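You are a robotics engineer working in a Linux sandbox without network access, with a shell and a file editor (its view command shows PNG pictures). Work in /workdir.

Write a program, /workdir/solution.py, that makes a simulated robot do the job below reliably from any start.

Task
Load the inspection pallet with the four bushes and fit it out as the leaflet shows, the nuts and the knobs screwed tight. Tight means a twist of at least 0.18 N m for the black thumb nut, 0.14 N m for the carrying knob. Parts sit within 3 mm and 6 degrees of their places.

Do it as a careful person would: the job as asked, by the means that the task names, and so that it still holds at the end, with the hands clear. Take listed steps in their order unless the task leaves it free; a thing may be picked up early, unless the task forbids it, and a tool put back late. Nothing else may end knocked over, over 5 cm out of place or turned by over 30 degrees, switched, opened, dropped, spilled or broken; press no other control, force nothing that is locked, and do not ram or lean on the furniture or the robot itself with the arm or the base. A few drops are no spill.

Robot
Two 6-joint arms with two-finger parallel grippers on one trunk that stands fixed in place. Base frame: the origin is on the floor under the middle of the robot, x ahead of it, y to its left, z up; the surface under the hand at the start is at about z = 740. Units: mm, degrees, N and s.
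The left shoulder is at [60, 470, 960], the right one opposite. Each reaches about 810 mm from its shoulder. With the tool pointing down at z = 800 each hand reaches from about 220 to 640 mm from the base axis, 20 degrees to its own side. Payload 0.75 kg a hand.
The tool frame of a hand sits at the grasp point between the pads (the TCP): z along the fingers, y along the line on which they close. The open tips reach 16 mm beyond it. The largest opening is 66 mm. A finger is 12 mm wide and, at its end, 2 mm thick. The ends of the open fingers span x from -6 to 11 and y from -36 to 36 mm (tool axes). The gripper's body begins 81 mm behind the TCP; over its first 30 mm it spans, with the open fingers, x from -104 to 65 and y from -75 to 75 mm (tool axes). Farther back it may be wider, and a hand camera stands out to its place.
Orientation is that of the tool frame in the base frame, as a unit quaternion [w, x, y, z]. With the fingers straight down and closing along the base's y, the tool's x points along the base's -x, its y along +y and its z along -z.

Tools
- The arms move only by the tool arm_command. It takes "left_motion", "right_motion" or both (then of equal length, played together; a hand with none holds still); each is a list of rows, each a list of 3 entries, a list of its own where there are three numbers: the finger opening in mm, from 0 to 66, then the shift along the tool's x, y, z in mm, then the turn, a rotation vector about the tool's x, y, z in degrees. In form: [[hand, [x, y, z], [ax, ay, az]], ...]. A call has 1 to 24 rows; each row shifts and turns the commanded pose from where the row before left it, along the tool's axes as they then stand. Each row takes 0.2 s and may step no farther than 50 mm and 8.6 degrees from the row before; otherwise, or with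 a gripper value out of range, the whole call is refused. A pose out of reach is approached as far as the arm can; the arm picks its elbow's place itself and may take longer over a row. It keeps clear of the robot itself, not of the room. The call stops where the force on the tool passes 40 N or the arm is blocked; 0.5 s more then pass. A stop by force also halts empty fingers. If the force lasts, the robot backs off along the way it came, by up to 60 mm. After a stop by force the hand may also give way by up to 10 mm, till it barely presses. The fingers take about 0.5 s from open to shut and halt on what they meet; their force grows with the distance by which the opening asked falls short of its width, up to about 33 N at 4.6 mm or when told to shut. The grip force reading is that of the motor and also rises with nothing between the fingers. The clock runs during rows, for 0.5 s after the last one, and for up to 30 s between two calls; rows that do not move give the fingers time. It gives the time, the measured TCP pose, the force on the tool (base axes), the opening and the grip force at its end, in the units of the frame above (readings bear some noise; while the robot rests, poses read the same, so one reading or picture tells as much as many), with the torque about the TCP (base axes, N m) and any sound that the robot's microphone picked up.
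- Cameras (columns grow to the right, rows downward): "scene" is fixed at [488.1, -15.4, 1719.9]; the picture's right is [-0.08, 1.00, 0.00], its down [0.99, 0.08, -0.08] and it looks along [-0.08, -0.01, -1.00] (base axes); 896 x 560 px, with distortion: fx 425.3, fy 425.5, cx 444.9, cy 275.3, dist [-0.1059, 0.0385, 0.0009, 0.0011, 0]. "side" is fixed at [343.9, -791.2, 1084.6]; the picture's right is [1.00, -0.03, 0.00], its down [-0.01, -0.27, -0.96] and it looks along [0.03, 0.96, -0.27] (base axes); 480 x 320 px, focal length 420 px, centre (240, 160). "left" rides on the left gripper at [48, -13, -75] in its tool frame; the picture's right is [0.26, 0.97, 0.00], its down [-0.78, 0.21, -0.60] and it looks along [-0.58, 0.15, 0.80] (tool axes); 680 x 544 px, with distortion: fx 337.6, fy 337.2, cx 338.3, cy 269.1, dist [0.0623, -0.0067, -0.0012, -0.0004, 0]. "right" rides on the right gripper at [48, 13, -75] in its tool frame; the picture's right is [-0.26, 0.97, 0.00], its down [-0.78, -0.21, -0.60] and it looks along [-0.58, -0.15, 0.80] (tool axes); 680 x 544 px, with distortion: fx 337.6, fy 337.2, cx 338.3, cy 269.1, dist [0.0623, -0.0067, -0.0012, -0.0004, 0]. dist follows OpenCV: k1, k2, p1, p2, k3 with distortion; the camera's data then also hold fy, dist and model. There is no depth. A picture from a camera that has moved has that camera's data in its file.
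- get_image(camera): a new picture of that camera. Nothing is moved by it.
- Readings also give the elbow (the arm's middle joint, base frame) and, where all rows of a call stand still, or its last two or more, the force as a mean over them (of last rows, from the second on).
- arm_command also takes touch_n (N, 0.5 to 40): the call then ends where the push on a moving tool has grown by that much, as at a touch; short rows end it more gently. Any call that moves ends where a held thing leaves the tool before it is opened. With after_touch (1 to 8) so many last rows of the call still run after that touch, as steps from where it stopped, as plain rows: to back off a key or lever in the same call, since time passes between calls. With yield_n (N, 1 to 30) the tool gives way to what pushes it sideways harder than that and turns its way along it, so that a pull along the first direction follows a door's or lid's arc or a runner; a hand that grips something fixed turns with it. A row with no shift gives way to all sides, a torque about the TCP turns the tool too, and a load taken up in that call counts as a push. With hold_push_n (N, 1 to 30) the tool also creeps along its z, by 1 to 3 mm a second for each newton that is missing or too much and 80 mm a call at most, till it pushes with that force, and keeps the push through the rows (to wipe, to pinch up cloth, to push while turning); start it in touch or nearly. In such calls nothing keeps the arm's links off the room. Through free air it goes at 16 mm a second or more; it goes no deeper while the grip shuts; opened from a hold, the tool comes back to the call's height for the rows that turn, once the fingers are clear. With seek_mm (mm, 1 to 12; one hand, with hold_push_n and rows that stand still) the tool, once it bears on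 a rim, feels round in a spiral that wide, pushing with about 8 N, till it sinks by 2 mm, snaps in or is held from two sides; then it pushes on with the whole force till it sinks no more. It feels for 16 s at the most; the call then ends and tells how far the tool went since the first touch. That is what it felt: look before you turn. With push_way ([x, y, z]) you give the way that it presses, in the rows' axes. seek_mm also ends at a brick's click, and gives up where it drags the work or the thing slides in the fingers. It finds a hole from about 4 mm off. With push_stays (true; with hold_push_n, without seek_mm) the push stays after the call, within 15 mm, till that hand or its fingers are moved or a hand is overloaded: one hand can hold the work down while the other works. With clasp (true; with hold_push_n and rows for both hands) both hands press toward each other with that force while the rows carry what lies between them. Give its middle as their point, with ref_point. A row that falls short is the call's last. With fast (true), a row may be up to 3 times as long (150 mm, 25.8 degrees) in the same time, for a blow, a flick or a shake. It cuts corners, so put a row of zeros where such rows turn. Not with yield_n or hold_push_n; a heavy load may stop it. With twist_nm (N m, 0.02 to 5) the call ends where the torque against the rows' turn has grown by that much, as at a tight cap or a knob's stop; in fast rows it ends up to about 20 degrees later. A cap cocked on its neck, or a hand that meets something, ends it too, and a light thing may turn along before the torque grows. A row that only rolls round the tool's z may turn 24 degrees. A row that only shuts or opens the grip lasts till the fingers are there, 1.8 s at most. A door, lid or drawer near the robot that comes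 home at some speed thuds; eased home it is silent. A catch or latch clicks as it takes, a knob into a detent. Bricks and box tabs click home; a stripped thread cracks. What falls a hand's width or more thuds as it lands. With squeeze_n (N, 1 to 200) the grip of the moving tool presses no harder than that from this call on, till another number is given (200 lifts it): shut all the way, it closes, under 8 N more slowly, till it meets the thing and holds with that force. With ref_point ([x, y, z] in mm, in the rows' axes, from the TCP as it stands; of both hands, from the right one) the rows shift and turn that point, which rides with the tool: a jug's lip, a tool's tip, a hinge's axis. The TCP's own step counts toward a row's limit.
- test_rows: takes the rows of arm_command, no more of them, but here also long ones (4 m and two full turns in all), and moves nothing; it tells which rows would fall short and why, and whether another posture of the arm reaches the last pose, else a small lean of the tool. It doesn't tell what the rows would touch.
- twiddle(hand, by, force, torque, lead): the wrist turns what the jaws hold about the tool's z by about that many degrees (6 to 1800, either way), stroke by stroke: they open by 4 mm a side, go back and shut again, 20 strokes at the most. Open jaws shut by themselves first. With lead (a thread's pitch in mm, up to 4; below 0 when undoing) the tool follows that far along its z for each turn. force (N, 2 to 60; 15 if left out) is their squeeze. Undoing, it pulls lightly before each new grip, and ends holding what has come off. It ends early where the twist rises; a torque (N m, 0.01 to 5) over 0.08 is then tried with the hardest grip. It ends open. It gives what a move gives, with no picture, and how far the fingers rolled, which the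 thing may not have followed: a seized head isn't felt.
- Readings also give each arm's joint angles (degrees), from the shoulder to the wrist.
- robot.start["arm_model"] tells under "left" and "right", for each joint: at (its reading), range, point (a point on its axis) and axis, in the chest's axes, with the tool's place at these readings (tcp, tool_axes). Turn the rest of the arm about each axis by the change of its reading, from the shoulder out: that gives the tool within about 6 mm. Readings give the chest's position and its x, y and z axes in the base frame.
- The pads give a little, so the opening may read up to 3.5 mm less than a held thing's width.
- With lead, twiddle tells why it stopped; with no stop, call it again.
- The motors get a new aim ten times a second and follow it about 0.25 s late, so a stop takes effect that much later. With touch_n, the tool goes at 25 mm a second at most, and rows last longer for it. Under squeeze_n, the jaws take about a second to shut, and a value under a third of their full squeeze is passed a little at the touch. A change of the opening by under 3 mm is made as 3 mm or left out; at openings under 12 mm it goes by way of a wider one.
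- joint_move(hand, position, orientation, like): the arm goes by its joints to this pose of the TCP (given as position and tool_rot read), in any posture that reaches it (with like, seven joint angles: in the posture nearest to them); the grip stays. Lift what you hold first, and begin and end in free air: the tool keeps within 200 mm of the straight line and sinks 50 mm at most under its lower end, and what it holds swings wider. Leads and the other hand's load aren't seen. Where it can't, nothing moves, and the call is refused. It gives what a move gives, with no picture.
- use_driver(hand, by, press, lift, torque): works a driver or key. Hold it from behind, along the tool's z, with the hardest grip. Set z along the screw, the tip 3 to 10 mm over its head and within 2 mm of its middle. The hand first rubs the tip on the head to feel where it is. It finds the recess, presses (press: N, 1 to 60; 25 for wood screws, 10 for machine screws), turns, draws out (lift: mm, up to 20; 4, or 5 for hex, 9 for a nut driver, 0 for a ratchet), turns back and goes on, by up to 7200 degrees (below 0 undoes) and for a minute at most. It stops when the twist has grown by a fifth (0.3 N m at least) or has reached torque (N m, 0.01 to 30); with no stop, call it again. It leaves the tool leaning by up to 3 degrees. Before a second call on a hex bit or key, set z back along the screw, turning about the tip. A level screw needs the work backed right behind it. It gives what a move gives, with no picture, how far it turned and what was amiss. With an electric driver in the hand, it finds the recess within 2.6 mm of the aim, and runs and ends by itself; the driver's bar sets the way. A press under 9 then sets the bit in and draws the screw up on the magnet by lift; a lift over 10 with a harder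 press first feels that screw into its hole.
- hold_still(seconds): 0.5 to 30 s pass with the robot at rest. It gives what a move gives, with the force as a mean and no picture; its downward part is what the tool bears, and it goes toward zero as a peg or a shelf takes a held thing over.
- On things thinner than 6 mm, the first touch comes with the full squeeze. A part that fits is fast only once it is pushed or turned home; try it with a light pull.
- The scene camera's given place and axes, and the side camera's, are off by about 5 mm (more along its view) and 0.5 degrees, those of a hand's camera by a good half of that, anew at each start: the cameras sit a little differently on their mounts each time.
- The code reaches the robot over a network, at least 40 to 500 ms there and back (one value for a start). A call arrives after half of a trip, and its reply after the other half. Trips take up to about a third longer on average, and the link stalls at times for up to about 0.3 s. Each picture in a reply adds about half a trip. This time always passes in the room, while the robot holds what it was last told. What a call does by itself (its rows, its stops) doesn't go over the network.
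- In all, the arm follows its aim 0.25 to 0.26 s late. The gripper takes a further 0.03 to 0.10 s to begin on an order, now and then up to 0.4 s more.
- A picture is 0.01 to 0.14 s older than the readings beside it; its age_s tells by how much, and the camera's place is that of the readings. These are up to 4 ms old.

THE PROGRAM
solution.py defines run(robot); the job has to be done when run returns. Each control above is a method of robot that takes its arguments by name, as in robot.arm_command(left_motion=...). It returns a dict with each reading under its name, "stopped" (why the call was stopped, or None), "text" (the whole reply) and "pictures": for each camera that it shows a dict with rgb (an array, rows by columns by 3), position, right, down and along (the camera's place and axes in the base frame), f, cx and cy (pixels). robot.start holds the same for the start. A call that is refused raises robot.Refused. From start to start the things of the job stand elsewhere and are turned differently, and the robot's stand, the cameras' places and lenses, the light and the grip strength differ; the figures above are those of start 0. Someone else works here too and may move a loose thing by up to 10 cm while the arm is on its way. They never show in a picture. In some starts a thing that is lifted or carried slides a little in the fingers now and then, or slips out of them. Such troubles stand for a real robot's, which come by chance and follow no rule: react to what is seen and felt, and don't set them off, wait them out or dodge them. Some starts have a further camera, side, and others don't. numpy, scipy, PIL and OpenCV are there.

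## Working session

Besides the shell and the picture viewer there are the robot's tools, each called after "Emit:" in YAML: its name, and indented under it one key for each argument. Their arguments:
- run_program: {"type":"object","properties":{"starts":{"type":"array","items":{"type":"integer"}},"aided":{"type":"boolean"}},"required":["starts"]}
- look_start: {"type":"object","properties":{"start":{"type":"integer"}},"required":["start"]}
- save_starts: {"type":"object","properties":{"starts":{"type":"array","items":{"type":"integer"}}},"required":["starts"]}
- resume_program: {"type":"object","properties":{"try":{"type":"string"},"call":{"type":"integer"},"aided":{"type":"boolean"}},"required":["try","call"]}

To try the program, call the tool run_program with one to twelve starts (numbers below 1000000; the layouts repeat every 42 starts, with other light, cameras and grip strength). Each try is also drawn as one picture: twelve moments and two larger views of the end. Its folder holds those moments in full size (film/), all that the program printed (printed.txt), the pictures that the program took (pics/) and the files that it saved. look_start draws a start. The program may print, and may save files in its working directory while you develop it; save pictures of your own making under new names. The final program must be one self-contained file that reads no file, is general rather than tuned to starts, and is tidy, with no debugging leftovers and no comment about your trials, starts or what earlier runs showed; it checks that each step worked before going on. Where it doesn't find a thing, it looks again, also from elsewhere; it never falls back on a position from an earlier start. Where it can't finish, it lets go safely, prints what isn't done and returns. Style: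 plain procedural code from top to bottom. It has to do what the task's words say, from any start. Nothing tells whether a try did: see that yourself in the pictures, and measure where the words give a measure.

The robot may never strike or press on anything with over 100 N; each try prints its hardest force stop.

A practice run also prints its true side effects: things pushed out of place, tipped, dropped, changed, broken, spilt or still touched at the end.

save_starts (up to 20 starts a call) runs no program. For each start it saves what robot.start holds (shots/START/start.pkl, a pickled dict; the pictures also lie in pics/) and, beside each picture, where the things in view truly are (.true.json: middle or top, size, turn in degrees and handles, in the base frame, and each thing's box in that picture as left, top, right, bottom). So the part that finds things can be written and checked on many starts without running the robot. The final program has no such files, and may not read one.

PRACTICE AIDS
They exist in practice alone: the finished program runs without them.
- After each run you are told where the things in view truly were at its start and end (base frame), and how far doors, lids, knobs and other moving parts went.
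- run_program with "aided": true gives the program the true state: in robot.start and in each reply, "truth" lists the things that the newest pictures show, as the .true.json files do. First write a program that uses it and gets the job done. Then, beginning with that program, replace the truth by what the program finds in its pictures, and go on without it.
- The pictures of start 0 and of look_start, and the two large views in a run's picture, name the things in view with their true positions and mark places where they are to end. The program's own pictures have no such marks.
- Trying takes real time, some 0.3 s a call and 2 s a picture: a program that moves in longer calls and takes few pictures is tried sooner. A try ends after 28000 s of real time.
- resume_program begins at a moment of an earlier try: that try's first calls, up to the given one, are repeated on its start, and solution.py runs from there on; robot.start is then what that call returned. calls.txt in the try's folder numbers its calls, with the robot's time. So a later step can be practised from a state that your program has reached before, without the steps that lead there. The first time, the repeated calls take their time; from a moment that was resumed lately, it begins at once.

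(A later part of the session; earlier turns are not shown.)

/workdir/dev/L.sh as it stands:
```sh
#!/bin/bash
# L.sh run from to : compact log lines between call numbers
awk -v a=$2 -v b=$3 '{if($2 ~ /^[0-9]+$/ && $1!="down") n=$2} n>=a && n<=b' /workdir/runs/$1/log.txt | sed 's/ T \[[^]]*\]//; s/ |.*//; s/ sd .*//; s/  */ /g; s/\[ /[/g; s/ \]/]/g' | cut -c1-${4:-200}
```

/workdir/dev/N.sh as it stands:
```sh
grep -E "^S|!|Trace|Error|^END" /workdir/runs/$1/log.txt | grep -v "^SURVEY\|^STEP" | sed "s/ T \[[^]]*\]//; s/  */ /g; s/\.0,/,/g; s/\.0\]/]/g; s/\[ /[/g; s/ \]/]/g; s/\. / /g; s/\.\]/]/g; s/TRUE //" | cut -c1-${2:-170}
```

```bash
cd /workdir; for s in 14 1 17; do echo == $s; bash dev/N.sh 021_start$s 130 | grep -v "S run\|S tight\|S put.*mandrel\|S done.*mandrel\|SPLAN.*mandrel\|S .*bush\|TROUBLE.*arm was stopped\|S first\|S done.*clamp\|SPLAN.*bush" | sed 's/; the commanded.*//; s/ arm_command stopped//' | awk '{k=$2 $4; if ($2=="put" && k==last) {c++; if (c>2) next} else c=0; last=k; print}'; done; grep -h "out of reach" runs/021*/log.txt | cut -c1-420 | head -5
```

```text
== 14
SPLAN 289 clamp 50 left cost 15 lean 0 take 301 put 276 [295 216 740] -> [-42 0 30] 0.1s
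S put 310 clamp [0 0 0] above 21.4 [2.1 3.2 22] yaw -1 tilt 1 pal 462 78 -84
S put 319 clamp [0 0 0] above 21.6 [2 2.2 21] yaw 0 tilt 2 pal 462 78 -84
S put 334 clamp [0.64 0.64 0] above -0.5 [-0.1 1.4 0] yaw -1 tilt 1 pal 462 78 -84
SPLAN 338 clamp 18 left cost 19 lean 12 take 274 put 6 [297 -74 740] -> [42 0 30] 0.1s
S put 367 clamp [0 0 0] above -0.6 [1.3 0.5 0] yaw 179 tilt 1 pal 462 78 -84
SPLAN 371 nut 26 left cost 12 lean 0 take -61 put -12 [271 85 740] -> [-42 0 40] 0.5s
S put 393 nut [0 0 0] above 3.7 [-0.2 0.4 6] yaw 20 tilt 0 cl 89 pal 462 78 -84
S pull 396 2.624627455884479 F [1 -0.3 -4.7] g 25.2/22 [-0.2 0.4 5] yaw -155 tilt 0 cl 89 pal 462 78 -84
 ! 397 in row 7 (left hand): the held thing left the tool
SPLAN 402 nut 26 right cost 28 lean 24 take -28 put 81 [442 -227 740] -> [42 0 40] 0.2s
S put 432 nut [0 0 0] above 4.3 [1.3 0.5 -10] yaw -180 tilt 0 pal 462 78 -84
S pull 434 0.30336522431196045 F [0.7 3.9 -1.3] g 25.0/22 [0.2 0.3 -10] yaw 179 tilt 0 pal 460 76 -85
S strokes 32 110.0
 ! 455 in row 20 (right hand): the held thing left the tool
SPLAN 460 knob 28 left cost 2 lean 0 take -52 put -9 [338 109 740] -> [-100 0 0] 0.4s
S put 481 knob [0 0 0] above 7.2 pal 452 65 -90
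S pull 484 2.6177461608233443 F [-1 0.5 -9.1] g 26.5/22 pal 451 65 -89
S put 504 knob [0 0 0] above 5.2 pal 450 67 -89
S pull 507 3.781079231319495 F [-3.4 2.4 -12.4] g 26.5/22 pal 450 67 -89
S put 522 knob [0.64 0.64 0] above 4.7 pal 450 68 -89
 ! 523 in row 12 (left hand): the held thing left the tool
SPLAN 528 knob 28 right cost 6 lean 4 take 40 put 78 [351 -229 740] -> [100 0 0] 0.2s
S put 555 knob [0 0 0] above 10.1 [-0.9 0.5 10] yaw 177 tilt 1 pal 448 69 -88
S put 568 knob [0 0 0] above 7.5 [1.1 0.5 8] yaw 177 tilt 0 pal 448 69 -88
S pull 571 0.7303164159962989 F [-4.3 -4.2 -8.6] g 26.5/22 [1 -0.5 7] yaw 27 tilt 0 pal 448 69 -88
S strokes 0 295.0
S done 696 knob [0.05 -0.94 0.34] [1 -1 0] yaw 177 tilt 0 pal 445 66 -90
S TROUBLE 696 no loose knob is seen
SPLAN 700 ball RELAY 14 right cost 40 lean 0 take 38 put 43 [459 -154 760] -> [100 -52 0] 2.7s
S put 732 ball [0 0 0] above -1.7 [0 -1 0] yaw -176 tilt 1 pal 445 66 -90
S done 736 ball [-0.16 -0.34 -0.66] [0 -1 0] yaw -176 tilt 0 pal 445 66 -90
SPLAN 736 ball RELAY 14 right cost 42 lean 0 take 43 put 33 [388 -38 760] -> [100 -52 0] 4.2s
S put 763 ball [0 0 0] above -0.3 [0 -1 0] yaw 174 tilt 0 pal 445 66 -90
S done 767 ball [-0.11 -0.13 0.3] [0 -1 0] yaw 174 tilt 0 pal 445 66 -90
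SPLAN 767 ball RELAY 14 right cost 41 lean 0 take 43 put 43 [389 -37 761] -> [100 -52 0] 3.9s
S put 795 ball [0 0 0] above 10.2 [-1 0 12] yaw 171 tilt 1 pal 445 66 -90
S put 807 ball [0 0 0] above 10.2 [-2 1 12] yaw 170 tilt 2 pal 445 66 -90
S put 818 ball [0.64 0.64 0] above 10.3 [-1 1 12] yaw 170 tilt 1 pal 445 66 -90
S done 843 ball [0.04 -0.04 -0.34] [0 -1 0] yaw 170 tilt 0 pal 445 66 -90
SPLAN 843 ball RELAY 14 right cost 41 lean 0 take 43 put 43 [389 -37 761] -> [100 -52 0] 4.0s
S put 866 ball [0 0 0] above -1.4 [1 -1 0] yaw 170 tilt 0 pal 445 66 -90
S done 870 ball [-0.29 -0.19 -0.23] [0 -1 0] yaw 170 tilt 0 pal 445 66 -90
SPLAN 870 ball RELAY 14 right cost 41 lean 0 take 43 put 43 [389 -37 761] -> [100 -52 0] 2.8s
S put 897 ball [0 0 0] above -1.3 [1 -1 0] yaw 168 tilt 1 pal 445 66 -90
S done 901 ball [-0.18 -0.17 -0.39] [0 -1 0] yaw 167 tilt 0 pal 445 66 -90
SPLAN 901 ball RELAY 14 right cost 41 lean 0 take 43 put 43 [389 -37 761] -> [100 -52 0] 2.8s
S put 926 ball [0 0 0] above -1.5 [0 -1 0] yaw 167 tilt 0 pal 445 66 -90
S done 930 ball [-0.3 -0.02 -0.32] [0 -1 0] yaw 167 tilt 0 pal 445 66 -90
SPLAN 930 ball RELAY 14 right cost 41 lean 0 take 43 put 43 [389 -37 761] -> [100 -52 0] 3.4s
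S put 956 ball [0 0 0] above -1.5 [0 -1 0] yaw 167 tilt 0 pal 445 66 -90
S done 960 ball [0.48 0.34 -0.12] [0 0 0] yaw 167 tilt 0 pal 445 66 -90
SPLAN 960 ball RELAY 14 right cost 41 lean 0 take 43 put 43 [390 -36 761] -> [100 -52 0] 3.4s
S put 987 ball [0 0 0] above -1.4 [1 -1 0] yaw 167 tilt 1 pal 445 66 -90
S done 991 ball [-0.38 0.03 -0.37] [0 -1 0] yaw 167 tilt 0 pal 445 66 -90
SPLAN 991 ball RELAY 14 right cost 41 lean 0 take 43 put 43 [389 -36 761] -> [100 -52 0] 3.4s
S put 1020 ball [0 0 0] above -1.1 [1 -1 0] yaw 167 tilt 1 pal 445 66 -90
S done 1024 ball [0 -0.4 -0.26] [1 -1 0] yaw 167 tilt 0 pal 445 66 -90
SPLAN 1024 ball RELAY 14 right cost 41 lean 0 take 43 put 43 [389 -37 761] -> [100 -52 0] 3.8s
S put 1049 ball [0 0 0] above -1.3 [0 -1 0] yaw 167 tilt 0 pal 445 66 -90
S done 1053 ball [0.59 0.19 -0.36] [0 0 0] yaw 167 tilt 0 pal 445 66 -90
SPLAN 1053 ball RELAY 14 right cost 41 lean 0 take 43 put 43 [390 -36 761] -> [100 -52 0] 3.3s
S put 1080 ball [0 0 0] above -1.1 [1 -1 0] yaw 167 tilt 1 pal 445 66 -90
S done 1084 ball [0.07 -0.39 -0.39] [1 -1 0] yaw 167 tilt 0 pal 445 66 -90
SPLAN 1084 ball RELAY 14 right cost 41 lean 0 take 43 put 43 [389 -37 761] -> [100 -52 0] 3.1s
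S put 1109 ball [0 0 0] above -1.8 [1 -1 0] yaw 166 tilt 2 pal 445 66 -90
S done 1113 ball [-0.15 -0.35 -0.25] [0 -1 0] yaw 166 tilt 0 pal 445 66 -90
SPLAN 1113 ball RELAY 14 right cost 41 lean 0 take 43 put 43 [389 -37 761] -> [100 -52 0] 3.0s
S put 1145 ball [0 0 0] above -1.1 [1 -1 0] yaw 166 tilt 1 pal 445 66 -90
S done 1149 ball [-0.25 -0.17 -0.31] [0 -1 0] yaw 166 tilt 0 pal 445 66 -90
SPLAN 1149 ball RELAY 14 right cost 41 lean 0 take 43 put 43 [389 -37 761] -> [100 -52 0] 3.1s
S put 1177 ball [0 0 0] above -1.7 [0 -1 0] yaw 164 tilt 0 pal 445 66 -90
S done 1181 ball [0.16 -0.43 -0.33] [1 -1 0] yaw 164 tilt 0 pal 445 66 -90
SPLAN 1181 ball RELAY 14 right cost 41 lean 0 take 43 put 43 [389 -37 761] -> [100 -52 0] 3.1s
S put 1206 ball [0 0 0] above -1.6 [1 -1 0] yaw 165 tilt 2 pal 445 66 -90
S done 1210 ball [0.31 0.3 -0.37] [0 0 0] yaw 165 tilt 0 pal 445 66 -90
SPLAN 1210 ball RELAY 14 right cost 41 lean 0 take 43 put 43 [389 -36 761] -> [100 -52 0] 3.0s
S put 1235 ball [0 0 0] above -1.4 [1 -1 0] yaw 165 tilt 1 pal 445 66 -90
S done 1239 ball [-0.05 0.43 -0.25] [0 -1 0] yaw 165 tilt 0 pal 445 66 -90
SPLAN 1239 ball RELAY 14 right cost 41 lean 0 take 43 put 43 [389 -36 761] -> [100 -52 0] 3.1s
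S put 1261 ball [0 0 0] above 10.8 [-2 2 12] yaw 165 tilt 1 pal 445 66 -90
S put 1269 ball [0 0 0] above 10.4 [-3 2 12] yaw 165 tilt 1 pal 445 66 -90
S put 1277 ball [0.64 0.64 0] above 10.4 [-2 2 12] yaw 165 tilt 1 pal 445 66 -90
S done 1293 ball [0.61 0.36 -0.62] [0 0 0] yaw 166 tilt 0 pal 445 66 -90
SPLAN 1293 ball RELAY 14 right cost 43 lean 0 take 33 put 33 [389 -36 760] -> [100 -52 0] 3.3s
S put 1319 ball [0 0 0] above -1.0 [1 -1 0] yaw 170 tilt 1 pal 445 66 -90
S done 1323 ball [0.13 -0.52 -0.3] [1 -1 0] yaw 170 tilt 0 pal 445 66 -90
SPLAN 1323 ball RELAY 14 right cost 40 lean 0 take 43 put 43 [389 -36 761] -> [100 -52 0] 3.2s
S put 1348 ball [0 0 0] above -1.1 [1 -1 0] yaw 170 tilt 0 pal 445 66 -90
S done 1352 ball [0.52 -0.13 -0.29] [0 0 0] yaw 170 tilt 0 pal 445 66 -90
SPLAN 1352 ball RELAY 14 right cost 40 lean 0 take 43 put 43 [389 -36 761] -> [100 -52 0] 3.3s
S put 1377 ball [0 0 0] above -1.5 [1 -1 0] yaw 170 tilt 0 pal 445 66 -90
S done 1381 ball [0.58 -0.01 -0.38] [0 0 0] yaw 170 tilt 0 pal 445 66 -90
SPLAN 1381 ball RELAY 14 right cost 40 lean 0 take 43 put 43 [390 -36 761] -> [100 -52 0] 3.1s
S put 1401 ball [0 0 0] above 10.5 [-1 2 12] yaw 170 tilt 1 pal 445 66 -90
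S put 1415 ball [0 0 0] above -1.6 [1 -1 0] yaw 169 tilt 1 pal 445 66 -90
S done 1419 ball [-0.08 -0.43 -0.46] [1 -1 0] yaw 169 tilt 0 pal 445 66 -90
SPLAN 1419 ball RELAY 14 right cost 40 lean 0 take 43 put 43 [389 -37 761] -> [100 -52 0] 3.2s
S put 1441 ball [0 0 0] above -1.7 [1 -1 0] yaw 166 tilt 1 pal 445 66 -90
S done 1445 ball [-0.16 0.18 -0.46] [0 -1 0] yaw 166 tilt 0 pal 445 66 -90
SPLAN 1445 ball RELAY 14 right cost 41 lean 0 take 43 put 43 [389 -36 761] -> [100 -52 0] 3.2s
S put 1468 ball [0 0 0] above 10.8 [-1 2 12] yaw 166 tilt 0 pal 445 66 -90
S put 1479 ball [0 0 0] above 10.0 [-1 -1 12] yaw 166 tilt 1 pal 445 66 -90
S put 1486 ball [0.64 0.64 0] above 9.5 [-2 1 12] yaw 166 tilt 1 pal 445 66 -90
S done 1515 ball [-0.16 0.09 -0.4] [0 -1 0] yaw 166 tilt 0 pal 445 66 -90
SPLAN 1515 ball RELAY 14 right cost 40 lean 0 take 43 put 43 [389 -36 761] -> [100 -52 0] 3.0s
S put 1539 ball [0 0 0] above -1.6 [0 -1 0] yaw 166 tilt 0 pal 445 66 -90
S done 1543 ball [0.09 0.46 -0.41] [0 -1 0] yaw 166 tilt 0 pal 445 66 -90
SPLAN 1543 ball RELAY 14 right cost 40 lean 0 take 43 put 43 [389 -36 761] -> [100 -52 0] 3.1s
S put 1567 ball [0 0 0] above -1.8 [0 -1 0] yaw 166 tilt 0 pal 445 66 -90
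S done 1571 ball [-0.32 0.04 -0.46] [0 -1 0] yaw 166 tilt 0 pal 445 66 -90
SPLAN 1571 ball RELAY 14 right cost 41 lean 0 take 43 put 43 [389 -36 761] -> [100 -52 0] 3.1s
S put 1595 ball [0 0 0] above 10.5 [-2 0 12] yaw 165 tilt 1 pal 445 66 -90
S put 1608 ball [0 0 0] above -2.0 [0 -1 0] yaw 165 tilt 0 pal 445 66 -90
S done 1612 ball [0.06 0.45 -0.55] [0 -1 0] yaw 165 tilt 0 pal 445 66 -90
SPLAN 1612 ball RELAY 14 right cost 41 lean 0 take 43 put 43 [389 -36 760] -> [100 -52 0] 3.2s
S put 1637 ball [0 0 0] above -1.6 [1 -1 0] yaw 165 tilt 1 pal 445 66 -90
S done 1641 ball [-0.26 0.06 -0.46] [0 -1 0] yaw 165 tilt 0 pal 445 66 -90
SPLAN 1641 ball RELAY 14 right cost 40 lean 0 take 43 put 43 [389 -36 761] -> [100 -52 0] 3.2s
S put 1670 ball [0 0 0] above -1.8 [1 -2 0] yaw 166 tilt 6 pal 445 66 -90
S done 1674 ball [0.29 0.43 -0.46] [0 0 0] yaw 166 tilt 0 pal 445 66 -90
SPLAN 1674 ball RELAY 14 right cost 40 lean 0 take 43 put 43 [389 -36 761] -> [100 -52 0] 3.2s
S put 1702 ball [0 0 0] above -1.6 [1 -1 0] yaw 166 tilt 1 pal 445 66 -90
S done 1706 ball [0.24 0.42 -0.41] [0 -1 0] yaw 166 tilt 0 pal 445 66 -90
SPLAN 1706 ball RELAY 14 right cost 40 lean 0 take 43 put 43 [389 -36 761] -> [100 -52 0] 3.1s
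S put 1733 ball [0 0 0] above 10.0 [-2 1 12] yaw 165 tilt 1 pal 445 66 -90
S put 1747 ball [0 0 0] above -2.0 [0 -1 0] yaw 165 tilt 1 pal 445 66 -90
S done 1751 ball [-0.22 -0.35 -0.62] [0 -1 0] yaw 165 tilt 0 pal 445 66 -90
SPLAN 1751 ball RELAY 14 right cost 41 lean 0 take 43 put 43 [389 -37 760] -> [100 -52 0] 3.2s
S put 1779 ball [0 0 0] above -12.4 [-2 -2 6] yaw -165 tilt 69 pal 445 66 -90
S done 1783 ball [-0 0 0] [1 -4 9] yaw -138 tilt 90 pal 445 66 -90
SPLAN 1783 ball RELAY 14 right cost 41 lean 0 take 43 put 43 [389 -36 761] -> [100 -52 0] 3.2s
S TROUBLE 1786 the ball is not where it was
SPLAN 1790 ball 14 left cost 28 lean 32 take -55 put -86 [459 -101 760] -> [-100 52 0] 0.9s
S put 1816 ball [0 0 0] above 0.0 [0 -1 0] yaw 149 tilt 2 pal 445 66 -90
S done 1820 ball [-0.26 -0.26 -0.17] [0 -1 0] yaw 149 tilt 0 pal 445 66 -90
SPLAN 1820 ball 14 right cost 2 lean 8 take 39 put 52 [513 -104 760] -> [100 -52 0] 0.3s
S put 1848 ball [0 0 0] above 9.4 [-3 0 12] yaw -165 tilt 1 pal 445 66 -90
 ! 1849 arm_command None ['heard: thud']
S put 1866 ball [0 0 0] above -1.9 [0 -1 0] yaw -164 tilt 2 pal 445 66 -90
S done 1870 ball [0.19 0.55 -1.15] [0 -1 0] yaw -164 tilt 0 pal 445 66 -90
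S TROUBLE 1870 no loose ball is seen
END 1874 sim 3232 real 5602
== 1
S TROUBLE 38 the mandrel is not seen in the fingers
SPLAN 341 clamp 50 left cost 19 lean 12 take 263 put 276 [358 -19 740] -> [-42 0 30] 0.1s
S put 369 clamp [0 0 0] above -0.5 [0.7 -0.7 0] yaw -180 tilt 1 pal 480 -9 -84
SPLAN 373 clamp 50 right cost 24 lean 12 take 310 put 96 [301 -203 740] -> [42 0 30] 0.0s
S put 402 clamp [0 0 0] above -0.3 [0.2 -0.4 0] yaw -1 tilt 1 pal 480 -9 -84
SPLAN 406 nut 26 right cost 16 lean 12 take 61 put 64 [347 37 740] -> [42 0 40] 0.8s
S put 432 nut [0 0 0] above 4.1 [-0.8 -0.3 -10] yaw -1 tilt 0 pal 480 -10 -84
S pull 435 0.2969930518917181 F [0.4 0 -4.7] g 24.6/33 [-0.8 -0.3 -10] yaw -1 tilt 0 pal 480 -10 -84
S strokes 12 175.0
 ! 573 in row 1 (right hand): the held thing left the tool
SPLAN 578 nut 26 left cost 17 lean 16 take -66 put -26 [310 -101 740] -> [-42 0 40] 0.2s
S put 605 nut [0 0 0] above 3.9 [-0 0.5 6] yaw -74 tilt 0 cl -90 pal 475 -14 -88
S pull 608 0.14245076098404752 F [5.4 -4.8 -2.1] g 25.0/33 [-0 0.5 6] yaw -169 tilt 0 cl -90 pal 475 -14 -88
S strokes 20 150.0
S done 800 nut [14.86 -15.25 0] [0.4 -0.5 0] yaw -137 tilt 0 cl -90 pal 457 6 -81
SPLAN 800 knob 28 left cost 2 lean 0 take -63 put -23 [266 59 740] -> [-100 0 0] 0.4s
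S put 827 knob [0 0 0] above 9.5 [1.7 -0.6 10] yaw -174 tilt 1 pal 457 6 -81
S put 838 knob [0 0 0] above 7.1 [-0.3 -0.3 8] yaw -174 tilt 0 pal 457 6 -81
S pull 841 1.6213959565305913 F [1.8 -1.1 -9.4] g 26.4/33 [-1.6 -0.4 8] yaw 14 tilt 0 pal 457 5 -80
S strokes 0 295.0
S done 969 knob [0.09 1.07 0.53] [-1.6 -0.4 0] yaw -174 tilt 0 pal 455 6 -80
SPLAN 969 knob 28 right cost 5 lean 0 take 27 put 71 [342 -326 740] -> [100 0 0] 0.1s
S put 991 knob [0 0 0] above 9.1 pal 455 6 -80
S put 1005 knob [0 0 0] above 7.3 pal 455 6 -80
S pull 1008 0.5124242108690851 F [3.5 1.7 -7.9] g 26.3/33 pal 454 6 -80
S strokes 0 295.0
S done 1134 knob [14.4 3.98 0] pal 448 2 -84
SPLAN 1134 ball RELAY 14 right cost 52 lean 24 take -11 put 79 [546 -206 760] -> [-100 -52 0] 1.6s
S put 1163 ball [0 0 0] above 11.5 [-3.9 0.6 12] yaw -96 tilt 2 pal 448 2 -84
S put 1172 ball [0 0 0] above 12.0 [-4.9 0.7 12] yaw -95 tilt 2 pal 448 2 -84
S put 1181 ball [0.64 0.64 0] above 11.6 [-4.8 1.7 12] yaw -95 tilt 3 pal 448 2 -84
S done 1278 ball [0.35 0.05 -0.08] [0 0.2 0] yaw -96 tilt 0 pal 448 2 -84
SPLAN 1278 ball RELAY 14 right cost 51 lean 24 take 79 put 79 [397 97 761] -> [-100 -52 0] 2.1s
S put 1313 ball [0 0 0] above 0.0 [-1 0.3 0] yaw -97 tilt 1 pal 448 2 -84
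S done 1317 ball [0.29 0.63 -0.22] [-1 0.3 0] yaw -97 tilt 0 pal 448 2 -84
SPLAN 1317 ball RELAY 14 right cost 52 lean 24 take 79 put 79 [397 97 761] -> [-100 -52 0] 2.0s
S put 1342 ball [0 0 0] above 11.2 [-2.8 1.5 11] yaw -100 tilt 4 pal 448 2 -84
S put 1352 ball [0 0 0] above 11.2 [-1.9 1.4 11] yaw -100 tilt 3 pal 448 2 -84
S put 1363 ball [0.64 0.64 0] above 11.7 [-1.7 2.4 11] yaw -100 tilt 3 pal 448 2 -84
S done 1378 ball [1.94 1.18 -1.09] [0 0.2 0] yaw -98 tilt 0 pal 448 2 -84
SPLAN 1378 ball RELAY 14 right cost 50 lean 24 take 79 put 79 [397 96 760] -> [-100 -52 0] 2.0s
S put 1407 ball [0 0 0] above 11.7 [-2.8 1.5 11] yaw -98 tilt 3 pal 448 2 -84
S put 1414 ball [0 0 0] above 11.5 [-3.8 1.6 12] yaw -98 tilt 2 pal 448 2 -84
S put 1424 ball [0.64 0.64 0] above 11.6 [-3.8 1.6 11] yaw -98 tilt 6 pal 448 2 -84
S done 1458 ball [0.39 0.55 0.01] [-1 0.3 0] yaw -98 tilt 0 pal 448 2 -84
SPLAN 1458 ball RELAY 14 right cost 51 lean 24 take 79 put 39 [396 96 761] -> [-100 -52 0] 2.0s
S put 1484 ball [0 0 0] above 10.8 [-2 0.4 12] yaw -137 tilt 2 pal 448 2 -84
S put 1498 ball [0 0 0] above -1.0 [0 0.2 0] yaw -138 tilt 2 pal 448 2 -84
S done 1502 ball [0.16 0.22 0.19] [0.1 1.2 0] yaw -138 tilt 0 pal 448 2 -84
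SPLAN 1502 ball RELAY 14 right cost 51 lean 24 take 79 put 39 [396 96 761] -> [-100 -52 0] 2.1s
S put 1534 ball [0 0 0] above -0.8 [0 0.2 0] yaw -178 tilt 2 pal 448 2 -84
S done 1538 ball [0.03 -0.1 0.13] [0 0.2 0] yaw -179 tilt 0 pal 448 2 -84
< truncated lines 198-498 >
...5437 ball [0 0 0] above -0.2 [1 -1.6 0] yaw 40 tilt 2 pal 449 2 -85
S done 5441 ball [0.35 0.04 -0.03] [0 -0.5 0] yaw 40 tilt 0 pal 449 2 -85
SPLAN 5441 ball RELAY 14 right cost 52 lean 24 take 79 put 79 [392 91 761] -> [-100 -52 0] 2.9s
S put 5466 ball [0 0 0] above 11.8 [-2.9 0.8 11] yaw 41 tilt 3 pal 449 2 -85
S put 5475 ball [0 0 0] above 11.6 [-2.9 -0.2 12] yaw 41 tilt 3 pal 449 2 -85
S put 5492 ball [0.64 0.64 0] above -0.3 [1 -0.6 0] yaw 41 tilt 2 pal 449 2 -85
S done 5496 ball [0.65 -0.04 -0.08] [0 -0.5 0] yaw 41 tilt 0 pal 449 2 -85
SPLAN 5496 ball RELAY 14 right cost 52 lean 24 take 79 put 79 [392 91 761] -> [-100 -52 0] 3.2s
S put 5522 ball [0 0 0] above -0.1 [1 -0.6 0] yaw 41 tilt 2 pal 449 2 -85
S done 5526 ball [0.13 0.26 -0.05] [0 -0.5 0] yaw 41 tilt 0 pal 449 2 -85
SPLAN 5526 ball RELAY 14 right cost 55 lean 28 take 29 put 29 [392 92 761] -> [-100 -52 0] 2.9s
S put 5556 ball [0 0 0] above -0.8 [0 -0.5 0] yaw 41 tilt 1 pal 449 2 -85
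S done 5560 ball [0.27 0.17 0.26] [0 -0.5 0] yaw 41 tilt 0 pal 449 2 -85
SPLAN 5560 ball RELAY 14 right cost 55 lean 28 take 29 put 29 [392 92 761] -> [-100 -52 0] 2.9s
S put 5581 ball [0 0 0] above 11.5 [-0.9 0.6 11] yaw 41 tilt 1 pal 449 2 -85
S put 5588 ball [0 0 0] above 12.0 [-2.7 2.8 12] yaw 41 tilt 2 pal 449 2 -85
S put 5597 ball [0.64 0.64 0] above 12.2 [-2.8 1.8 12] yaw 40 tilt 2 pal 449 2 -85
S done 5613 ball [0.05 -0.51 0.12] [0 -0.5 0] yaw 40 tilt 0 pal 449 2 -85
SPLAN 5613 ball RELAY 14 right cost 55 lean 24 take 79 put 79 [392 91 761] -> [-100 -52 0] 3.1s
S put 5640 ball [0 0 0] above 10.7 [-2.8 1.8 12] yaw 41 tilt 1 pal 449 2 -85
S put 5648 ball [0 0 0] above 11.4 [-2.9 0.8 12] yaw 41 tilt 2 pal 449 2 -85
S put 5658 ball [0.64 0.64 0] above 11.3 [-3.8 1.9 12] yaw 41 tilt 2 pal 449 2 -85
S done 5688 ball [0.06 -0.25 -0.38] [1 -0.6 0] yaw 40 tilt 0 pal 449 2 -85
SPLAN 5688 ball RELAY 14 right cost 55 lean 28 take 29 put 29 [392 92 761] -> [-100 -52 0] 3.1s
S put 5711 ball [0 0 0] above 12.0 [-1.9 0.7 12] yaw 40 tilt 2 pal 449 2 -85
S put 5719 ball [0 0 0] above 11.1 [0.1 0.5 11] yaw 40 tilt 2 pal 449 2 -85
S put 5729 ball [0.64 0.64 0] above 12.1 [-1.7 2.7 10] yaw 40 tilt 6 pal 449 2 -85
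S done 5759 ball [0.72 -0.26 0.17] [0 -0.5 0] yaw 40 tilt 0 pal 449 2 -85
SPLAN 5759 ball RELAY 14 right cost 55 lean 24 take 79 put 79 [392 92 761] -> [-100 -52 0] 3.0s
S put 5783 ball [0 0 0] above 10.9 [-1 -0.4 11] yaw 40 tilt 1 pal 449 2 -85
S put 5796 ball [0 0 0] above -0.5 [0 -0.5 0] yaw 41 tilt 1 pal 449 2 -85
S done 5800 ball [0.37 0.44 -0.33] [0 -0.5 0] yaw 41 tilt 0 pal 449 2 -85
SPLAN 5800 ball RELAY 14 right cost 52 lean 24 take 79 put 79 [392 92 761] -> [-100 -52 0] 3.4s
S put 5825 ball [0 0 0] above -0.6 [0 -0.5 0] yaw 40 tilt 2 pal 449 2 -85
S done 5829 ball [0.17 0.21 -0.13] [0 -0.5 0] yaw 40 tilt 0 pal 449 2 -85
SPLAN 5829 ball RELAY 14 right cost 55 lean 28 take 29 put 29 [392 92 761] -> [-100 -52 0] 3.2s
S put 5857 ball [0 0 0] above -0.2 [1 -0.6 0] yaw 39 tilt 1 pal 449 2 -85
S done 5861 ball [0.47 0.03 0.23] [0 -0.5 0] yaw 39 tilt 0 pal 449 2 -85
SPLAN 5861 ball RELAY 14 right cost 53 lean 24 take 79 put 79 [392 92 761] -> [-100 -52 0] 3.2s
S put 5882 ball [0 0 0] above 11.2 [-2.9 0.8 12] yaw 37 tilt 2 pal 449 2 -85
S put 5893 ball [0 0 0] above 11.5 [-2.8 1.8 12] yaw 38 tilt 1 pal 449 2 -85
S put 5904 ball [0.64 0.64 0] above 11.9 [-3.8 1.9 12] yaw 38 tilt 1 pal 449 2 -85
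S done 5931 ball [0.12 0.08 -0.2] [0 -0.5 0] yaw 39 tilt 0 pal 449 2 -85
SPLAN 5931 ball RELAY 14 right cost 55 lean 28 take 29 put 29 [392 92 761] -> [-100 -52 0] 3.1s
S put 5958 ball [0 0 0] above -0.1 [0 -0.5 0] yaw 39 tilt 1 pal 449 2 -85
S done 5962 ball [0.62 0 -0.17] [0 -0.5 0] yaw 39 tilt 0 pal 449 2 -85
SPLAN 5962 ball RELAY 14 right cost 55 lean 28 take 29 put 29 [392 92 761] -> [-100 -52 0] 3.3s
S put 5988 ball [0 0 0] above 11.1 [-0.9 0.6 11] yaw 39 tilt 2 pal 449 2 -85
S put 6004 ball [0 0 0] above -0.7 [1 -0.6 0] yaw 39 tilt 1 pal 449 2 -85
S done 6008 ball [0.07 -0.67 0.17] [1 -0.6 0] yaw 38 tilt 0 pal 449 2 -85
SPLAN 6008 ball RELAY 14 right cost 52 lean 24 take 79 put 79 [392 91 761] -> [-100 -52 0] 3.6s
S put 6032 ball [0 0 0] above 11.6 [-1.8 1.7 12] yaw 39 tilt 2 pal 449 2 -85
S put 6046 ball [0 0 0] above 11.2 [-1.9 0.7 11] yaw 39 tilt 2 pal 449 2 -85
S put 6054 ball [0.64 0.64 0] above 11.9 [-2.8 1.8 12] yaw 39 tilt 3 pal 449 2 -85
S done 6085 ball [1.98 1.28 -1.33] [0 -0.5 0] yaw 40 tilt 0 pal 449 2 -85
SPLAN 6085 ball RELAY 14 right cost 55 lean 28 take 29 put 30 [391 91 760] -> [-100 -52 0] 3.2s
S put 6114 ball [0 0 0] above -1.1 [1 -0.6 0] yaw 38 tilt 3 pal 449 2 -85
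S done 6118 ball [0.13 -0.24 0.1] [0 -0.5 0] yaw 38 tilt 0 pal 449 2 -85
SPLAN 6118 ball RELAY 14 right cost 51 lean 24 take 80 put 80 [390 90 761] -> [-100 -52 0] 3.0s
S put 6144 ball [0 0 0] above -0.0 [1 -0.6 0] yaw 39 tilt 2 pal 449 2 -85
S done 6148 ball [0.25 0.23 -0.16] [0 -0.5 0] yaw 39 tilt 0 pal 449 2 -85
SPLAN 6148 ball RELAY 14 right cost 52 lean 24 take 80 put 80 [390 91 761] -> [-100 -52 0] 3.1s
S put 6171 ball [0 0 0] above 11.5 [-2.7 2.8 12] yaw 39 tilt 2 pal 449 2 -85
S put 6181 ball [0 0 0] above 11.5 [-1.8 1.7 12] yaw 39 tilt 3 pal 449 2 -85
S put 6189 ball [0.64 0.64 0] above 11.4 [-0.8 1.6 12] yaw 39 tilt 2 pal 449 2 -85
S done 6220 ball [0.19 0.21 -0.12] [0 -0.5 0] yaw 40 tilt 0 pal 449 2 -85
SPLAN 6220 ball RELAY 14 right cost 52 lean 24 take 80 put 80 [390 91 761] -> [-100 -52 0] 3.4s
S put 6244 ball [0 0 0] above 11.4 [-1.9 0.7 11] yaw 39 tilt 3 pal 449 2 -85
S put 6257 ball [0 0 0] above 11.8 [-2.8 1.8 12] yaw 39 tilt 3 pal 449 2 -85
S put 6269 ball [0.64 0.64 0] above 11.7 [-1.8 1.7 11] yaw 39 tilt 3 pal 449 2 -85
S done 6289 ball [-0.05 0.2 -0.11] [0 -0.5 0] yaw 39 tilt 0 pal 449 2 -85
SPLAN 6289 ball RELAY 14 right cost 52 lean 24 take 80 put 80 [390 91 761] -> [-100 -52 0] 3.3s
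S put 6312 ball [0 0 0] above 11.0 [-1 -0.4 11] yaw 39 tilt 1 pal 449 2 -85
S put 6323 ball [0 0 0] above 11.5 [-1.9 0.7 11] yaw 39 tilt 3 pal 449 2 -85
S put 6334 ball [0.64 0.64 0] above 11.8 [-2.8 1.8 12] yaw 39 tilt 3 pal 449 2 -85
S done 6367 ball [0.2 0.19 -0.31] [0 -0.5 0] yaw 40 tilt 0 pal 449 2 -85
SPLAN 6367 ball RELAY 14 right cost 52 lean 24 take 80 put 80 [390 91 761] -> [-100 -52 0] 3.2s
S put 6396 ball [0 0 0] above -0.3 [0 -0.5 0] yaw 40 tilt 1 pal 449 2 -85
S done 6400 ball [0.15 0.43 -0.13] [0 -0.5 0] yaw 40 tilt 0 pal 449 2 -85
SPLAN 6400 ball RELAY 14 right cost 52 lean 24 take 80 put 80 [390 91 761] -> [-100 -52 0] 3.4s
S put 6424 ball [0 0 0] above 0.0 [1 -0.6 0] yaw 39 tilt 2 pal 449 2 -85
S done 6428 ball [0.2 -0.11 -0.18] [0 -0.5 0] yaw 39 tilt 0 pal 449 2 -85
SPLAN 6428 ball RELAY 14 right cost 52 lean 24 take 80 put 80 [390 91 761] -> [-100 -52 0] 3.3s
S put 6456 ball [0 0 0] above 10.9 [0.1 0.5 11] yaw 40 tilt 1 pal 449 2 -85
S put 6469 ball [0 0 0] above 11.5 [-2.7 2.8 12] yaw 39 tilt 2 pal 449 2 -85
S put 6478 ball [0.64 0.64 0] above 11.4 [-1.9 0.7 11] yaw 39 tilt 3 pal 449 2 -85
S done 6504 ball [0.49 0.09 -0.39] [0 -0.5 0] yaw 40 tilt 0 pal 449 2 -85
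SPLAN 6504 ball RELAY 14 right cost 52 lean 24 take 80 put 80 [390 90 761] -> [-100 -52 0] 3.0s
S put 6525 ball [0 0 0] above 10.7 [0.1 0.5 11] yaw 40 tilt 1 pal 449 2 -85
S put 6535 ball [0 0 0] above 11.5 [-2.9 0.8 12] yaw 39 tilt 3 pal 449 2 -85
S put 6545 ball [0.64 0.64 0] above 11.5 [-2.8 1.8 12] yaw 40 tilt 3 pal 449 2 -85
S done 6571 ball [0.3 0.52 -0.18] [0 -0.5 0] yaw 40 tilt 0 pal 449 2 -85
SPLAN 6571 ball RELAY 14 right cost 52 lean 24 take 80 put 80 [390 91 761] -> [-100 -52 0] 3.1s
S put 6595 ball [0 0 0] above 11.7 [-1.9 -0.3 12] yaw 40 tilt 2 pal 449 2 -85
S put 6603 ball [0 0 0] above 11.2 [-0.9 0.6 11] yaw 39 tilt 1 pal 449 2 -85
S put 6613 ball [0.64 0.64 0] above 11.4 [-0.9 0.6 12] yaw 39 tilt 0 pal 449 2 -85
S done 6641 ball [0.13 0.4 -0.04] [0 -0.5 0] yaw 40 tilt 0 pal 449 2 -85
SPLAN 6641 ball RELAY 14 right cost 52 lean 24 take 80 put 80 [390 91 761] -> [-100 -52 0] 3.2s
S put 6661 ball [0 0 0] above 11.6 [-1.7 2.7 12] yaw 38 tilt 2 pal 449 2 -85
S put 6672 ball [0 0 0] above 10.7 [0.1 0.5 11] yaw 37 tilt 1 pal 449 2 -85
S put 6682 ball [0.64 0.64 0] above 11.4 [-2.9 0.8 11] yaw 38 tilt 4 pal 449 2 -85
S done 6773 ball [1.87 1.15 -0.97] [0.1 0.5 0] yaw 40 tilt 0 pal 449 2 -85
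SPLAN 6773 ball RELAY 14 right cost 54 lean 24 take 80 put 80 [390 90 760] -> [-100 -52 0] 3.2s
S put 6796 ball [0 0 0] above 10.9 [-0.9 0.6 11] yaw 38 tilt 1 pal 449 2 -85
S put 6811 ball [0 0 0] above -0.3 [1 -0.6 0] yaw 38 tilt 2 pal 449 2 -85
S done 6815 ball [0.44 0.5 -0.06] [-0.9 0.6 0] yaw 38 tilt 0 pal 449 2 -85
SPLAN 6815 ball RELAY 14 right cost 55 lean 24 take 80 put 80 [389 90 761] -> [-100 -52 0] 3.4s
S put 6839 ball [0 0 0] above -0.2 [0 -0.5 0] yaw 36 tilt 2 pal 449 2 -85
S done 6843 ball [0.07 0.26 -0.04] [0.1 0.5 0] yaw 36 tilt 0 pal 449 2 -85
SPLAN 6843 ball RELAY 14 right cost 54 lean 24 take 80 put 80 [389 90 761] -> [-100 -52 0] 3.3s
S put 6864 ball [0 0 0] above 11.7 [-3.7 2.8 12] yaw 36 tilt 2 pal 449 2 -85
S put 6874 ball [0 0 0] above 10.7 [-0.9 0.6 11] yaw 37 tilt 1 pal 449 2 -85
S put 6884 ball [0.64 0.64 0] above 11.5 [-3.8 1.9 12] yaw 37 tilt 2 pal 449 2 -85
S done 6900 ball [0.17 0.31 -0.17] [0.1 0.5 0] yaw 37 tilt 0 pal 449 2 -85
SPLAN 6900 ball RELAY 14 right cost 54 lean 24 take 80 put 80 [389 90 761] -> [-100 -52 0] 3.4s
S put 6925 ball [0 0 0] above -0.5 [0.1 0.5 0] yaw 38 tilt 1 pal 449 2 -85
S done 6929 ball [0.32 0.64 -0.14] [-0.9 0.6 0] yaw 38 tilt 0 pal 449 2 -85
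SPLAN 6929 ball RELAY 14 right cost 54 lean 24 take 80 put 80 [389 91 761] -> [-100 -52 0] 3.2s
S put 6949 ball [0 0 0] above 10.8 [-0.9 0.6 11] yaw 39 tilt 1 pal 449 2 -85
S put 6960 ball [0 0 0] above -0.3 [0.1 0.5 0] yaw 39 tilt 1 pal 449 2 -85
S done 6964 ball [0.39 0.33 -0.13] [0.1 0.5 0] yaw 39 tilt 0 pal 449 2 -85
SPLAN 6964 ball RELAY 14 right cost 54 lean 24 take 80 put 80 [389 90 761] -> [-100 -52 0] 3.4s
S put 6993 ball [0 0 0] above 11.2 [-0.9 0.6 11] yaw 40 tilt 1 pal 449 2 -85
S put 7002 ball [0 0 0] above 10.4 [-1.9 0.7 11] yaw 40 tilt 2 pal 449 2 -85
S put 7011 ball [0.64 0.64 0] above 11.7 [-1.7 2.7 12] yaw 40 tilt 3 pal 449 2 -85
S done 7038 ball [0.21 0.83 0] [0.1 0.5 0] yaw 40 tilt 0 pal 449 2 -85
SPLAN 7038 ball RELAY 14 right cost 56 lean 28 take 30 put 30 [389 90 761] -> [-100 -52 0] 3.2s
S put 7066 ball [0 0 0] above -0.2 [0.1 0.5 0] yaw 40 tilt 2 pal 449 2 -85
S done 7070 ball [0.51 0.47 0.25] [0.1 0.5 0] yaw 40 tilt 0 pal 449 2 -85
SPLAN 7070 ball RELAY 14 right cost 53 lean 24 take 80 put 80 [389 90 761] -> [-100 -52 0] 3.2s
S put 7101 ball [0 0 0] above -0.8 [0.1 0.5 0] yaw 40 tilt 1 pal 449 2 -85
S done 7105 ball [0.35 0.52 -0.33] [-0.9 0.6 0] yaw 40 tilt 0 pal 449 2 -85
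SPLAN 7105 ball RELAY 14 right cost 56 lean 24 take 80 put 80 [390 91 761] -> [-100 -52 0] 3.1s
S put 7129 ball [0 0 0] above 11.1 [-0.9 0.6 11] yaw 40 tilt 2 pal 449 2 -85
S put 7138 ball [0 0 0] above 11.5 [-2.9 0.8 12] yaw 40 tilt 2 pal 449 2 -85
S put 7147 ball [0.64 0.64 0] above 11.5 [-2.7 2.8 12] yaw 40 tilt 2 pal 449 2 -85
S done 7172 ball [-0.18 0.22 -0.31] [0 -0.5 0] yaw 40 tilt 0 pal 449 2 -85
SPLAN 7172 ball RELAY 14 right cost 55 lean 24 take 80 put 80 [389 90 761] -> [-100 -52 0] 3.1s
S put 7194 ball [0 0 0] above 11.4 [-2.8 1.8 11] yaw 40 tilt 3 pal 449 2 -85
S put 7204 ball [0 0 0] above 11.6 [-1.8 1.7 11] yaw 40 tilt 3 pal 449 2 -85
S put 7212 ball [0.64 0.64 0] above 11.4 [-3.6 3.8 12] yaw 40 tilt 2 pal 449 2 -85
S done 7246 ball [0.28 0.47 -0.17] [0.1 0.5 0] yaw 40 tilt 0 pal 449 2 -85
SPLAN 7246 ball RELAY 14 right cost 54 lean 24 take 80 put 80 [389 90 761] -> [-100 -52 0] 3.2s
S put 7270 ball [0 0 0] above 11.7 [-2.8 1.8 12] yaw 40 tilt 2 pal 449 2 -85
S put 7279 ball [0 0 0] above 11.8 [-1.8 1.7 12] yaw 40 tilt 2 pal 449 2 -85
S put 7287 ball [0.64 0.64 0] above 11.7 [-2.7 2.8 12] yaw 40 tilt 2 pal 449 2 -85
S done 7308 ball [0.36 0.55 -0.23] [-0.9 0.6 0] yaw 40 tilt 0 pal 449 2 -85
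SPLAN 7308 ball RELAY 14 right cost 54 lean 24 take 80 put 80 [389 90 761] -> [-100 -52 0] 3.2s
S put 7329 ball [0 0 0] above 11.6 [-2.8 1.8 12] yaw 41 tilt 2 pal 449 2 -85
S put 7339 ball [0 0 0] above 11.4 [-1.8 1.7 11] yaw 42 tilt 3 pal 449 2 -85
S put 7354 ball [0.64 0.64 0] above -0.1 [0.1 0.5 0] yaw 42 tilt 2 pal 449 2 -85
S done 7358 ball [0.34 0.21 -0.2] [0.1 0.5 0] yaw 42 tilt 0 pal 449 2 -85
SPLAN 7358 ball RELAY 14 right cost 54 lean 24 take 80 put 80 [389 90 761] -> [-100 -52 0] 3.2s
S put 7383 ball [0 0 0] above 11.0 [0.1 0.5 11] yaw 42 tilt 1 pal 449 2 -85
S put 7393 ball [0 0 0] above 11.2 [-1.8 1.7 11] yaw 41 tilt 1 pal 449 2 -85
S put 7402 ball [0.64 0.64 0] above 10.9 [-1.9 0.7 11] yaw 41 tilt 1 pal 449 2 -85
S done 7417 ball [0.34 -0.07 -0.19] [0.1 0.5 0] yaw 41 tilt 0 pal 449 2 -85
SPLAN 7417 ball RELAY 14 right cost 54 lean 24 take 80 put 80 [389 89 761] -> [-100 -52 0] 3.3s
S put 7438 ball [0 0 0] above 11.0 [-0.9 0.6 11] yaw 41 tilt 0 pal 449 2 -85
S put 7447 ball [0 0 0] above 10.9 [-1.9 0.7 10] yaw 41 tilt 3 pal 449 2 -85
S put 7457 ball [0.64 0.64 0] above 11.3 [-2.9 0.8 10] yaw 41 tilt 4 pal 449 2 -85
S TROUBLE 7552 the ball does not go in
S put 7577 ball [0 0 0] above 3.1 [0 -0.5 3] yaw 40 tilt 3 pal 449 2 -85
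S put 7589 ball [0 0 0] above 10.8 [-0.9 0.6 11] yaw 39 tilt 2 pal 449 2 -85
S put 7601 ball [0.64 0.64 0] above 11.1 [-1.8 1.7 11] yaw 40 tilt 4 pal 449 2 -85
S TROUBLE 7697 the ball does not go in
S put 7712 ball [0 0 0] above 11.4 [0.3 2.5 11] yaw 38 tilt 4 pal 449 2 -85
S put 7725 ball [0 0 0] above 11.0 [1.3 2.4 11] yaw 38 tilt 5 pal 449 2 -85
S put 7737 ball [0.64 0.64 0] above 11.1 [2.2 1.3 11] yaw 38 tilt 5 pal 449 2 -85
S TROUBLE 7839 the ball does not go in
S put 7855 ball [0 0 0] above 11.5 [0.3 2.5 11] yaw 38 tilt 4 pal 449 2 -85
S put 7868 ball [0 0 0] above 5.1 [-1 -0.4 5] yaw 39 tilt 3 pal 449 2 -85
S put 7883 ball [0.64 0.64 0] above 11.6 [-0.6 3.6 12] yaw 38 tilt 3 pal 449 2 -85
S TROUBLE 7973 the ball does not go in
END 7977 sim 10578 real 20106
== 17
S TROUBLE 31 the pallet is not where it was
S TROUBLE 327 the pallet is not where it was
S TROUBLE 334 the pallet is not where it was
S TROUBLE 341 the pallet is not where it was
SPLAN 370 clamp 18 right cost 15 lean 4 take 37 put 5 [329 3 740] -> [42 0 30] 0.1s
S put 403 clamp [0 0 0] above -1.1 [-0.8 1.1 0] yaw 1 tilt 0 pal 468 -31 -86
SPLAN 407 clamp 50 left cost 26 lean 16 take 431 put 275 [331 254 740] -> [-42 0 30] 0.0s
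S put 438 clamp [0 0 0] above -0.1 [1 0.9 0] yaw -179 tilt 1 pal 468 -31 -86
SPLAN 442 nut 26 right cost 14 lean 4 take 58 put 65 [307 -68 740] -> [42 0 40] 0.6s
 ! 459 in row 11 (right hand): the held thing left the tool
END 464 sim 794 real 1283
   ! 874 arm_command None ['right hand out of reach, approached as far as the arm can: row 1 (row 1: joint 2 at its end (1 is at the shoulder); short by 9.0 mm and 1.0 degrees)']
   ! 1116 arm_command None ['left hand out of reach, approached as far as the arm can: row 1 (row 1: joint 2 at its end (1 is at the shoulder); short by 7.0 mm and 1.0 degrees)']
```

```bash
cd /workdir; bash dev/L.sh 021_start1 1152 1181 150 | grep -v "fit "; echo; bash dev/L.sh 021_start17 26 31 200;  bash dev/L.sh 021_start17 325 327 200
```

```text
 go 1152 r [397.2 96.5 766.] miss [-1.68 1.23 -1.28] rot 0.5 F [-1.9 -3.1 -0.9] g 12.6/33
 go 1153 r [397.2 96.5 764.5] miss [-2.49 0.66 1.06] rot 0.7 F [4.1 4.8 -0.9] g 12.6/32
 go 1154 r [397.2 96.5 764.5] miss [-0.97 3.32 1.37] rot 0.8 F [-0.7 0. -0.4] g 12.6/33
 go 1155 r [397.2 96.5 764.5] miss [-1. -0.6 -1.75] rot 0.5 F [3.5 5.6 -0.7] g 12.6/33
 go 1156 r [397.2 96.5 764.5] miss [0.16 1.26 2.21] rot 0.2 F [1.9 1.7 -0.8] g 12.6/32
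 go 1157 r [397.2 96.5 764.5] miss [0.7 1.32 1.71] rot 0.3 F [-2.4 -2.9 -1.9] g 12.6/33
 go 1158 r [397.2 96.5 764.5] miss [-1.31 -1.14 -2.57] rot 0.3 F [2.7 5.6 -0.9] g 12.6/33
 go 1159 r [397.2 96.5 764.5] miss [-0.56 -0.39 -0.48] rot 0.2 F [4. 5.5 -0.2] g 12.6/33
 down 3.0 [0.24 2.04 14.88] F [2.5 4.2 -0.8] g 12.6/33
 down 6.0 [-0.19 2.68 11.46] F [4.2 5.8 -0.1] g 12.6/33
 down 9.0 [0.23 4.19 11.33] F [1.9 1.7 4.6] g 12.6/33
 held ball grip pt [2.69 -0.06 13.04] axis [-24.15 0.69] on pallet [-104.17 -51.93 11.3] tilt 2.3
 pallet True moved [0.33 0.03 0.16 -0.03 0.03 -0.01] point [-103.88 -51.42 -0.54]
S put 1163 ball [0. 0. 0.] above 11.5 TRUE [-3.9 0.6 12.] yaw -96 tilt 2 pal 448 2 -84
 go 1164 r [397.4 100.7 769.] miss [-0.16 1.79 5.2] rot 0.7 F [5.9 8. -2.3] g 12.6/33
 held ball grip pt [2.74 -0.03 13.03] axis [-24.37 0.56] on pallet [-102.1 -51.92 14.77] tilt 1.9
 pallet True moved [-0.02 -0.01 -0.04 0. 0.01 0.04] point [-102.01 -51.55 2.74]
 go 1166 r [397.2 96.8 766.] miss [1.12 1.58 1.24] rot 0.3 F [-0.6 0.9 -1.] g 12.6/33
 go 1167 r [397.2 96.7 764.5] miss [-0.26 -0.37 -1.33] rot 0.0 F [-2.2 -4.2 -1.1] g 12.6/33
 down 3.0 [1.42 0.89 13.75] F [2.9 6.2 -1.6] g 12.6/32
 down 6.0 [-0.11 2.81 13.24] F [3.5 4.9 -1.] g 12.6/33
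 down 9.0 [-0.52 3.79 11.29] F [2.6 3.1 6.1] g 12.6/34
 down 12.0 [-0.12 4.97 11.48] F [-4.2 -5.4 5.3] g 12.6/34
 held ball grip pt [2.76 -0.04 12.83] axis [-24.96 0.24] on pallet [-104.39 -51.92 11.64] tilt 1.5
 pallet True moved [0.01 0. 0.37 -0. 0.05 0.02] point [-104.69 -51.83 0.01]
S put 1172 ball [0. 0. 0.] above 12.0 TRUE [-4.9 0.7 12.] yaw -95 tilt 2 pal 448 2 -84
 go 1173 r [397. 101.6 769.] miss [0.22 -0.74 0.] rot 0.3 F [3.2 5.3 -1.3] g 12.6/33
 held ball grip pt [2.66 -0.05 13.05] axis [-25.07 0.18] on pallet [-105.25 -52.02 19.84] tilt 1.7
 pallet True moved [0.17 -0.13 -0.36 -0.03 -0.06 -0.05] point [-105.42 -52.07 7.48]
 go 1175 r [397.9 97.5 766.] miss [-0.1 1.08 -0.38] rot 0.4 F [1.5 2.7 -1.4] g 12.6/33
 go 1176 r [397.9 97.5 764.5] miss [-0.47 -0.29 0.12] rot 0.3 F [2.4 3.1 -1.4] g 12.6/33
 down 3.0 [-0.66 0.88 12.08] F [4.1 6. -1.] g 12.6/33
 down 6.0 [-0.65 2.25 11.49] F [3.6 4.7 -0.1] g 12.6/33
 down 9.0 [-0.31 3.88 11.54] F [-2.2 -4.2 4.3] g 12.6/34
 down 12.0 [-0.17 4.49 11.34] F [-0.7 -1. 6.7] g 12.6/33
 held ball grip pt [2.76 -0.04 12.92] axis [-25.25 0.15] on pallet [-104.54 -51.32 11.4] tilt 1.8
 pallet True moved [-0.31 -0.12 0.22 0.01 0.02 0.02] point [-105.17 -51.25 -0.37]
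S put 1181 ball [0.64 0.64 0.] above 11.6 TRUE [-4.8 1.7 12.] yaw -95 tilt 3 pal 448 2 -84

 grip 26 0 F [0. 1. -0.2] g 26.2/32
 go 27 r [366.9 -204. 789.9] miss [-0.13 0.04 -1.18] rot 0.4 F [0. 1.2 -0.5] g 26.2/32
 go 28 r [367. -204. 873.2] miss [0.64 1.28 0.06] rot 0.2 F [1.9 2.3 -0.9] g 26.2/32
 go 30 r [509.3 32.2 812.4] miss [0.54 2.48 4.53] rot 0.8 F [-0.6 -1.5 -1.] g 26.1/32
 fit 31 track_held [0.45 -0.07 0.31 -0.44 -1. 0.26] hits 113 share 0.77
 held mandrel grip pt [4.62 -0.05 14.02] axis [-30.16 0.15] on pallet [-39.49 35.12 38.97] tilt 0.5
 fit 31 track_pallet [-1.96 1.49 -0.29 0.73 0.07 0.18] hits 95 share 0.65
 fit 31 track_pallet [-1.95 1.33 -0.38 0.81 0.01 0.28] hits 94 share 0.64
 pallet False moved [-0. 0. 0. 0. 0. -0.] point [-39.51 35.23 26.97]
S TROUBLE 31 the pallet is not where it was
 go 325 r [349.8 168.2 873.2] miss [-1.04 -1.75 -1.25] rot 0.2 F [-0.1 0.8 -1.3] g 43.0/32
 go 326 r [515. -50.4 830.1] miss [5. 0.57 4.37] rot 1.0 F [1.6 1.6 -2.9] g 43.0/32
 fit 327 track_held [0.03 0.04 -0.88 -0.03 0.76 0.01] hits 104 share 0.72
 held bush grip pt [3.83 0.04 13.14] axis [-32.82 -0.61] on pallet [42.01 30.04 49.37] tilt 1.6
 fit 327 track_pallet [0.27 -0.3 -0.07 -0.06 -0.02 0.26] hits 40 share 0.75
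 fit 327 track_pallet [0.34 -0.43 -0.1 -0.01 0. 0.32] hits 41 share 0.75
 pallet False moved [0. -0. 0. -0. -0. 0.] point [42.01 30.04 49.37]
S TROUBLE 327 the pallet is not where it was
```

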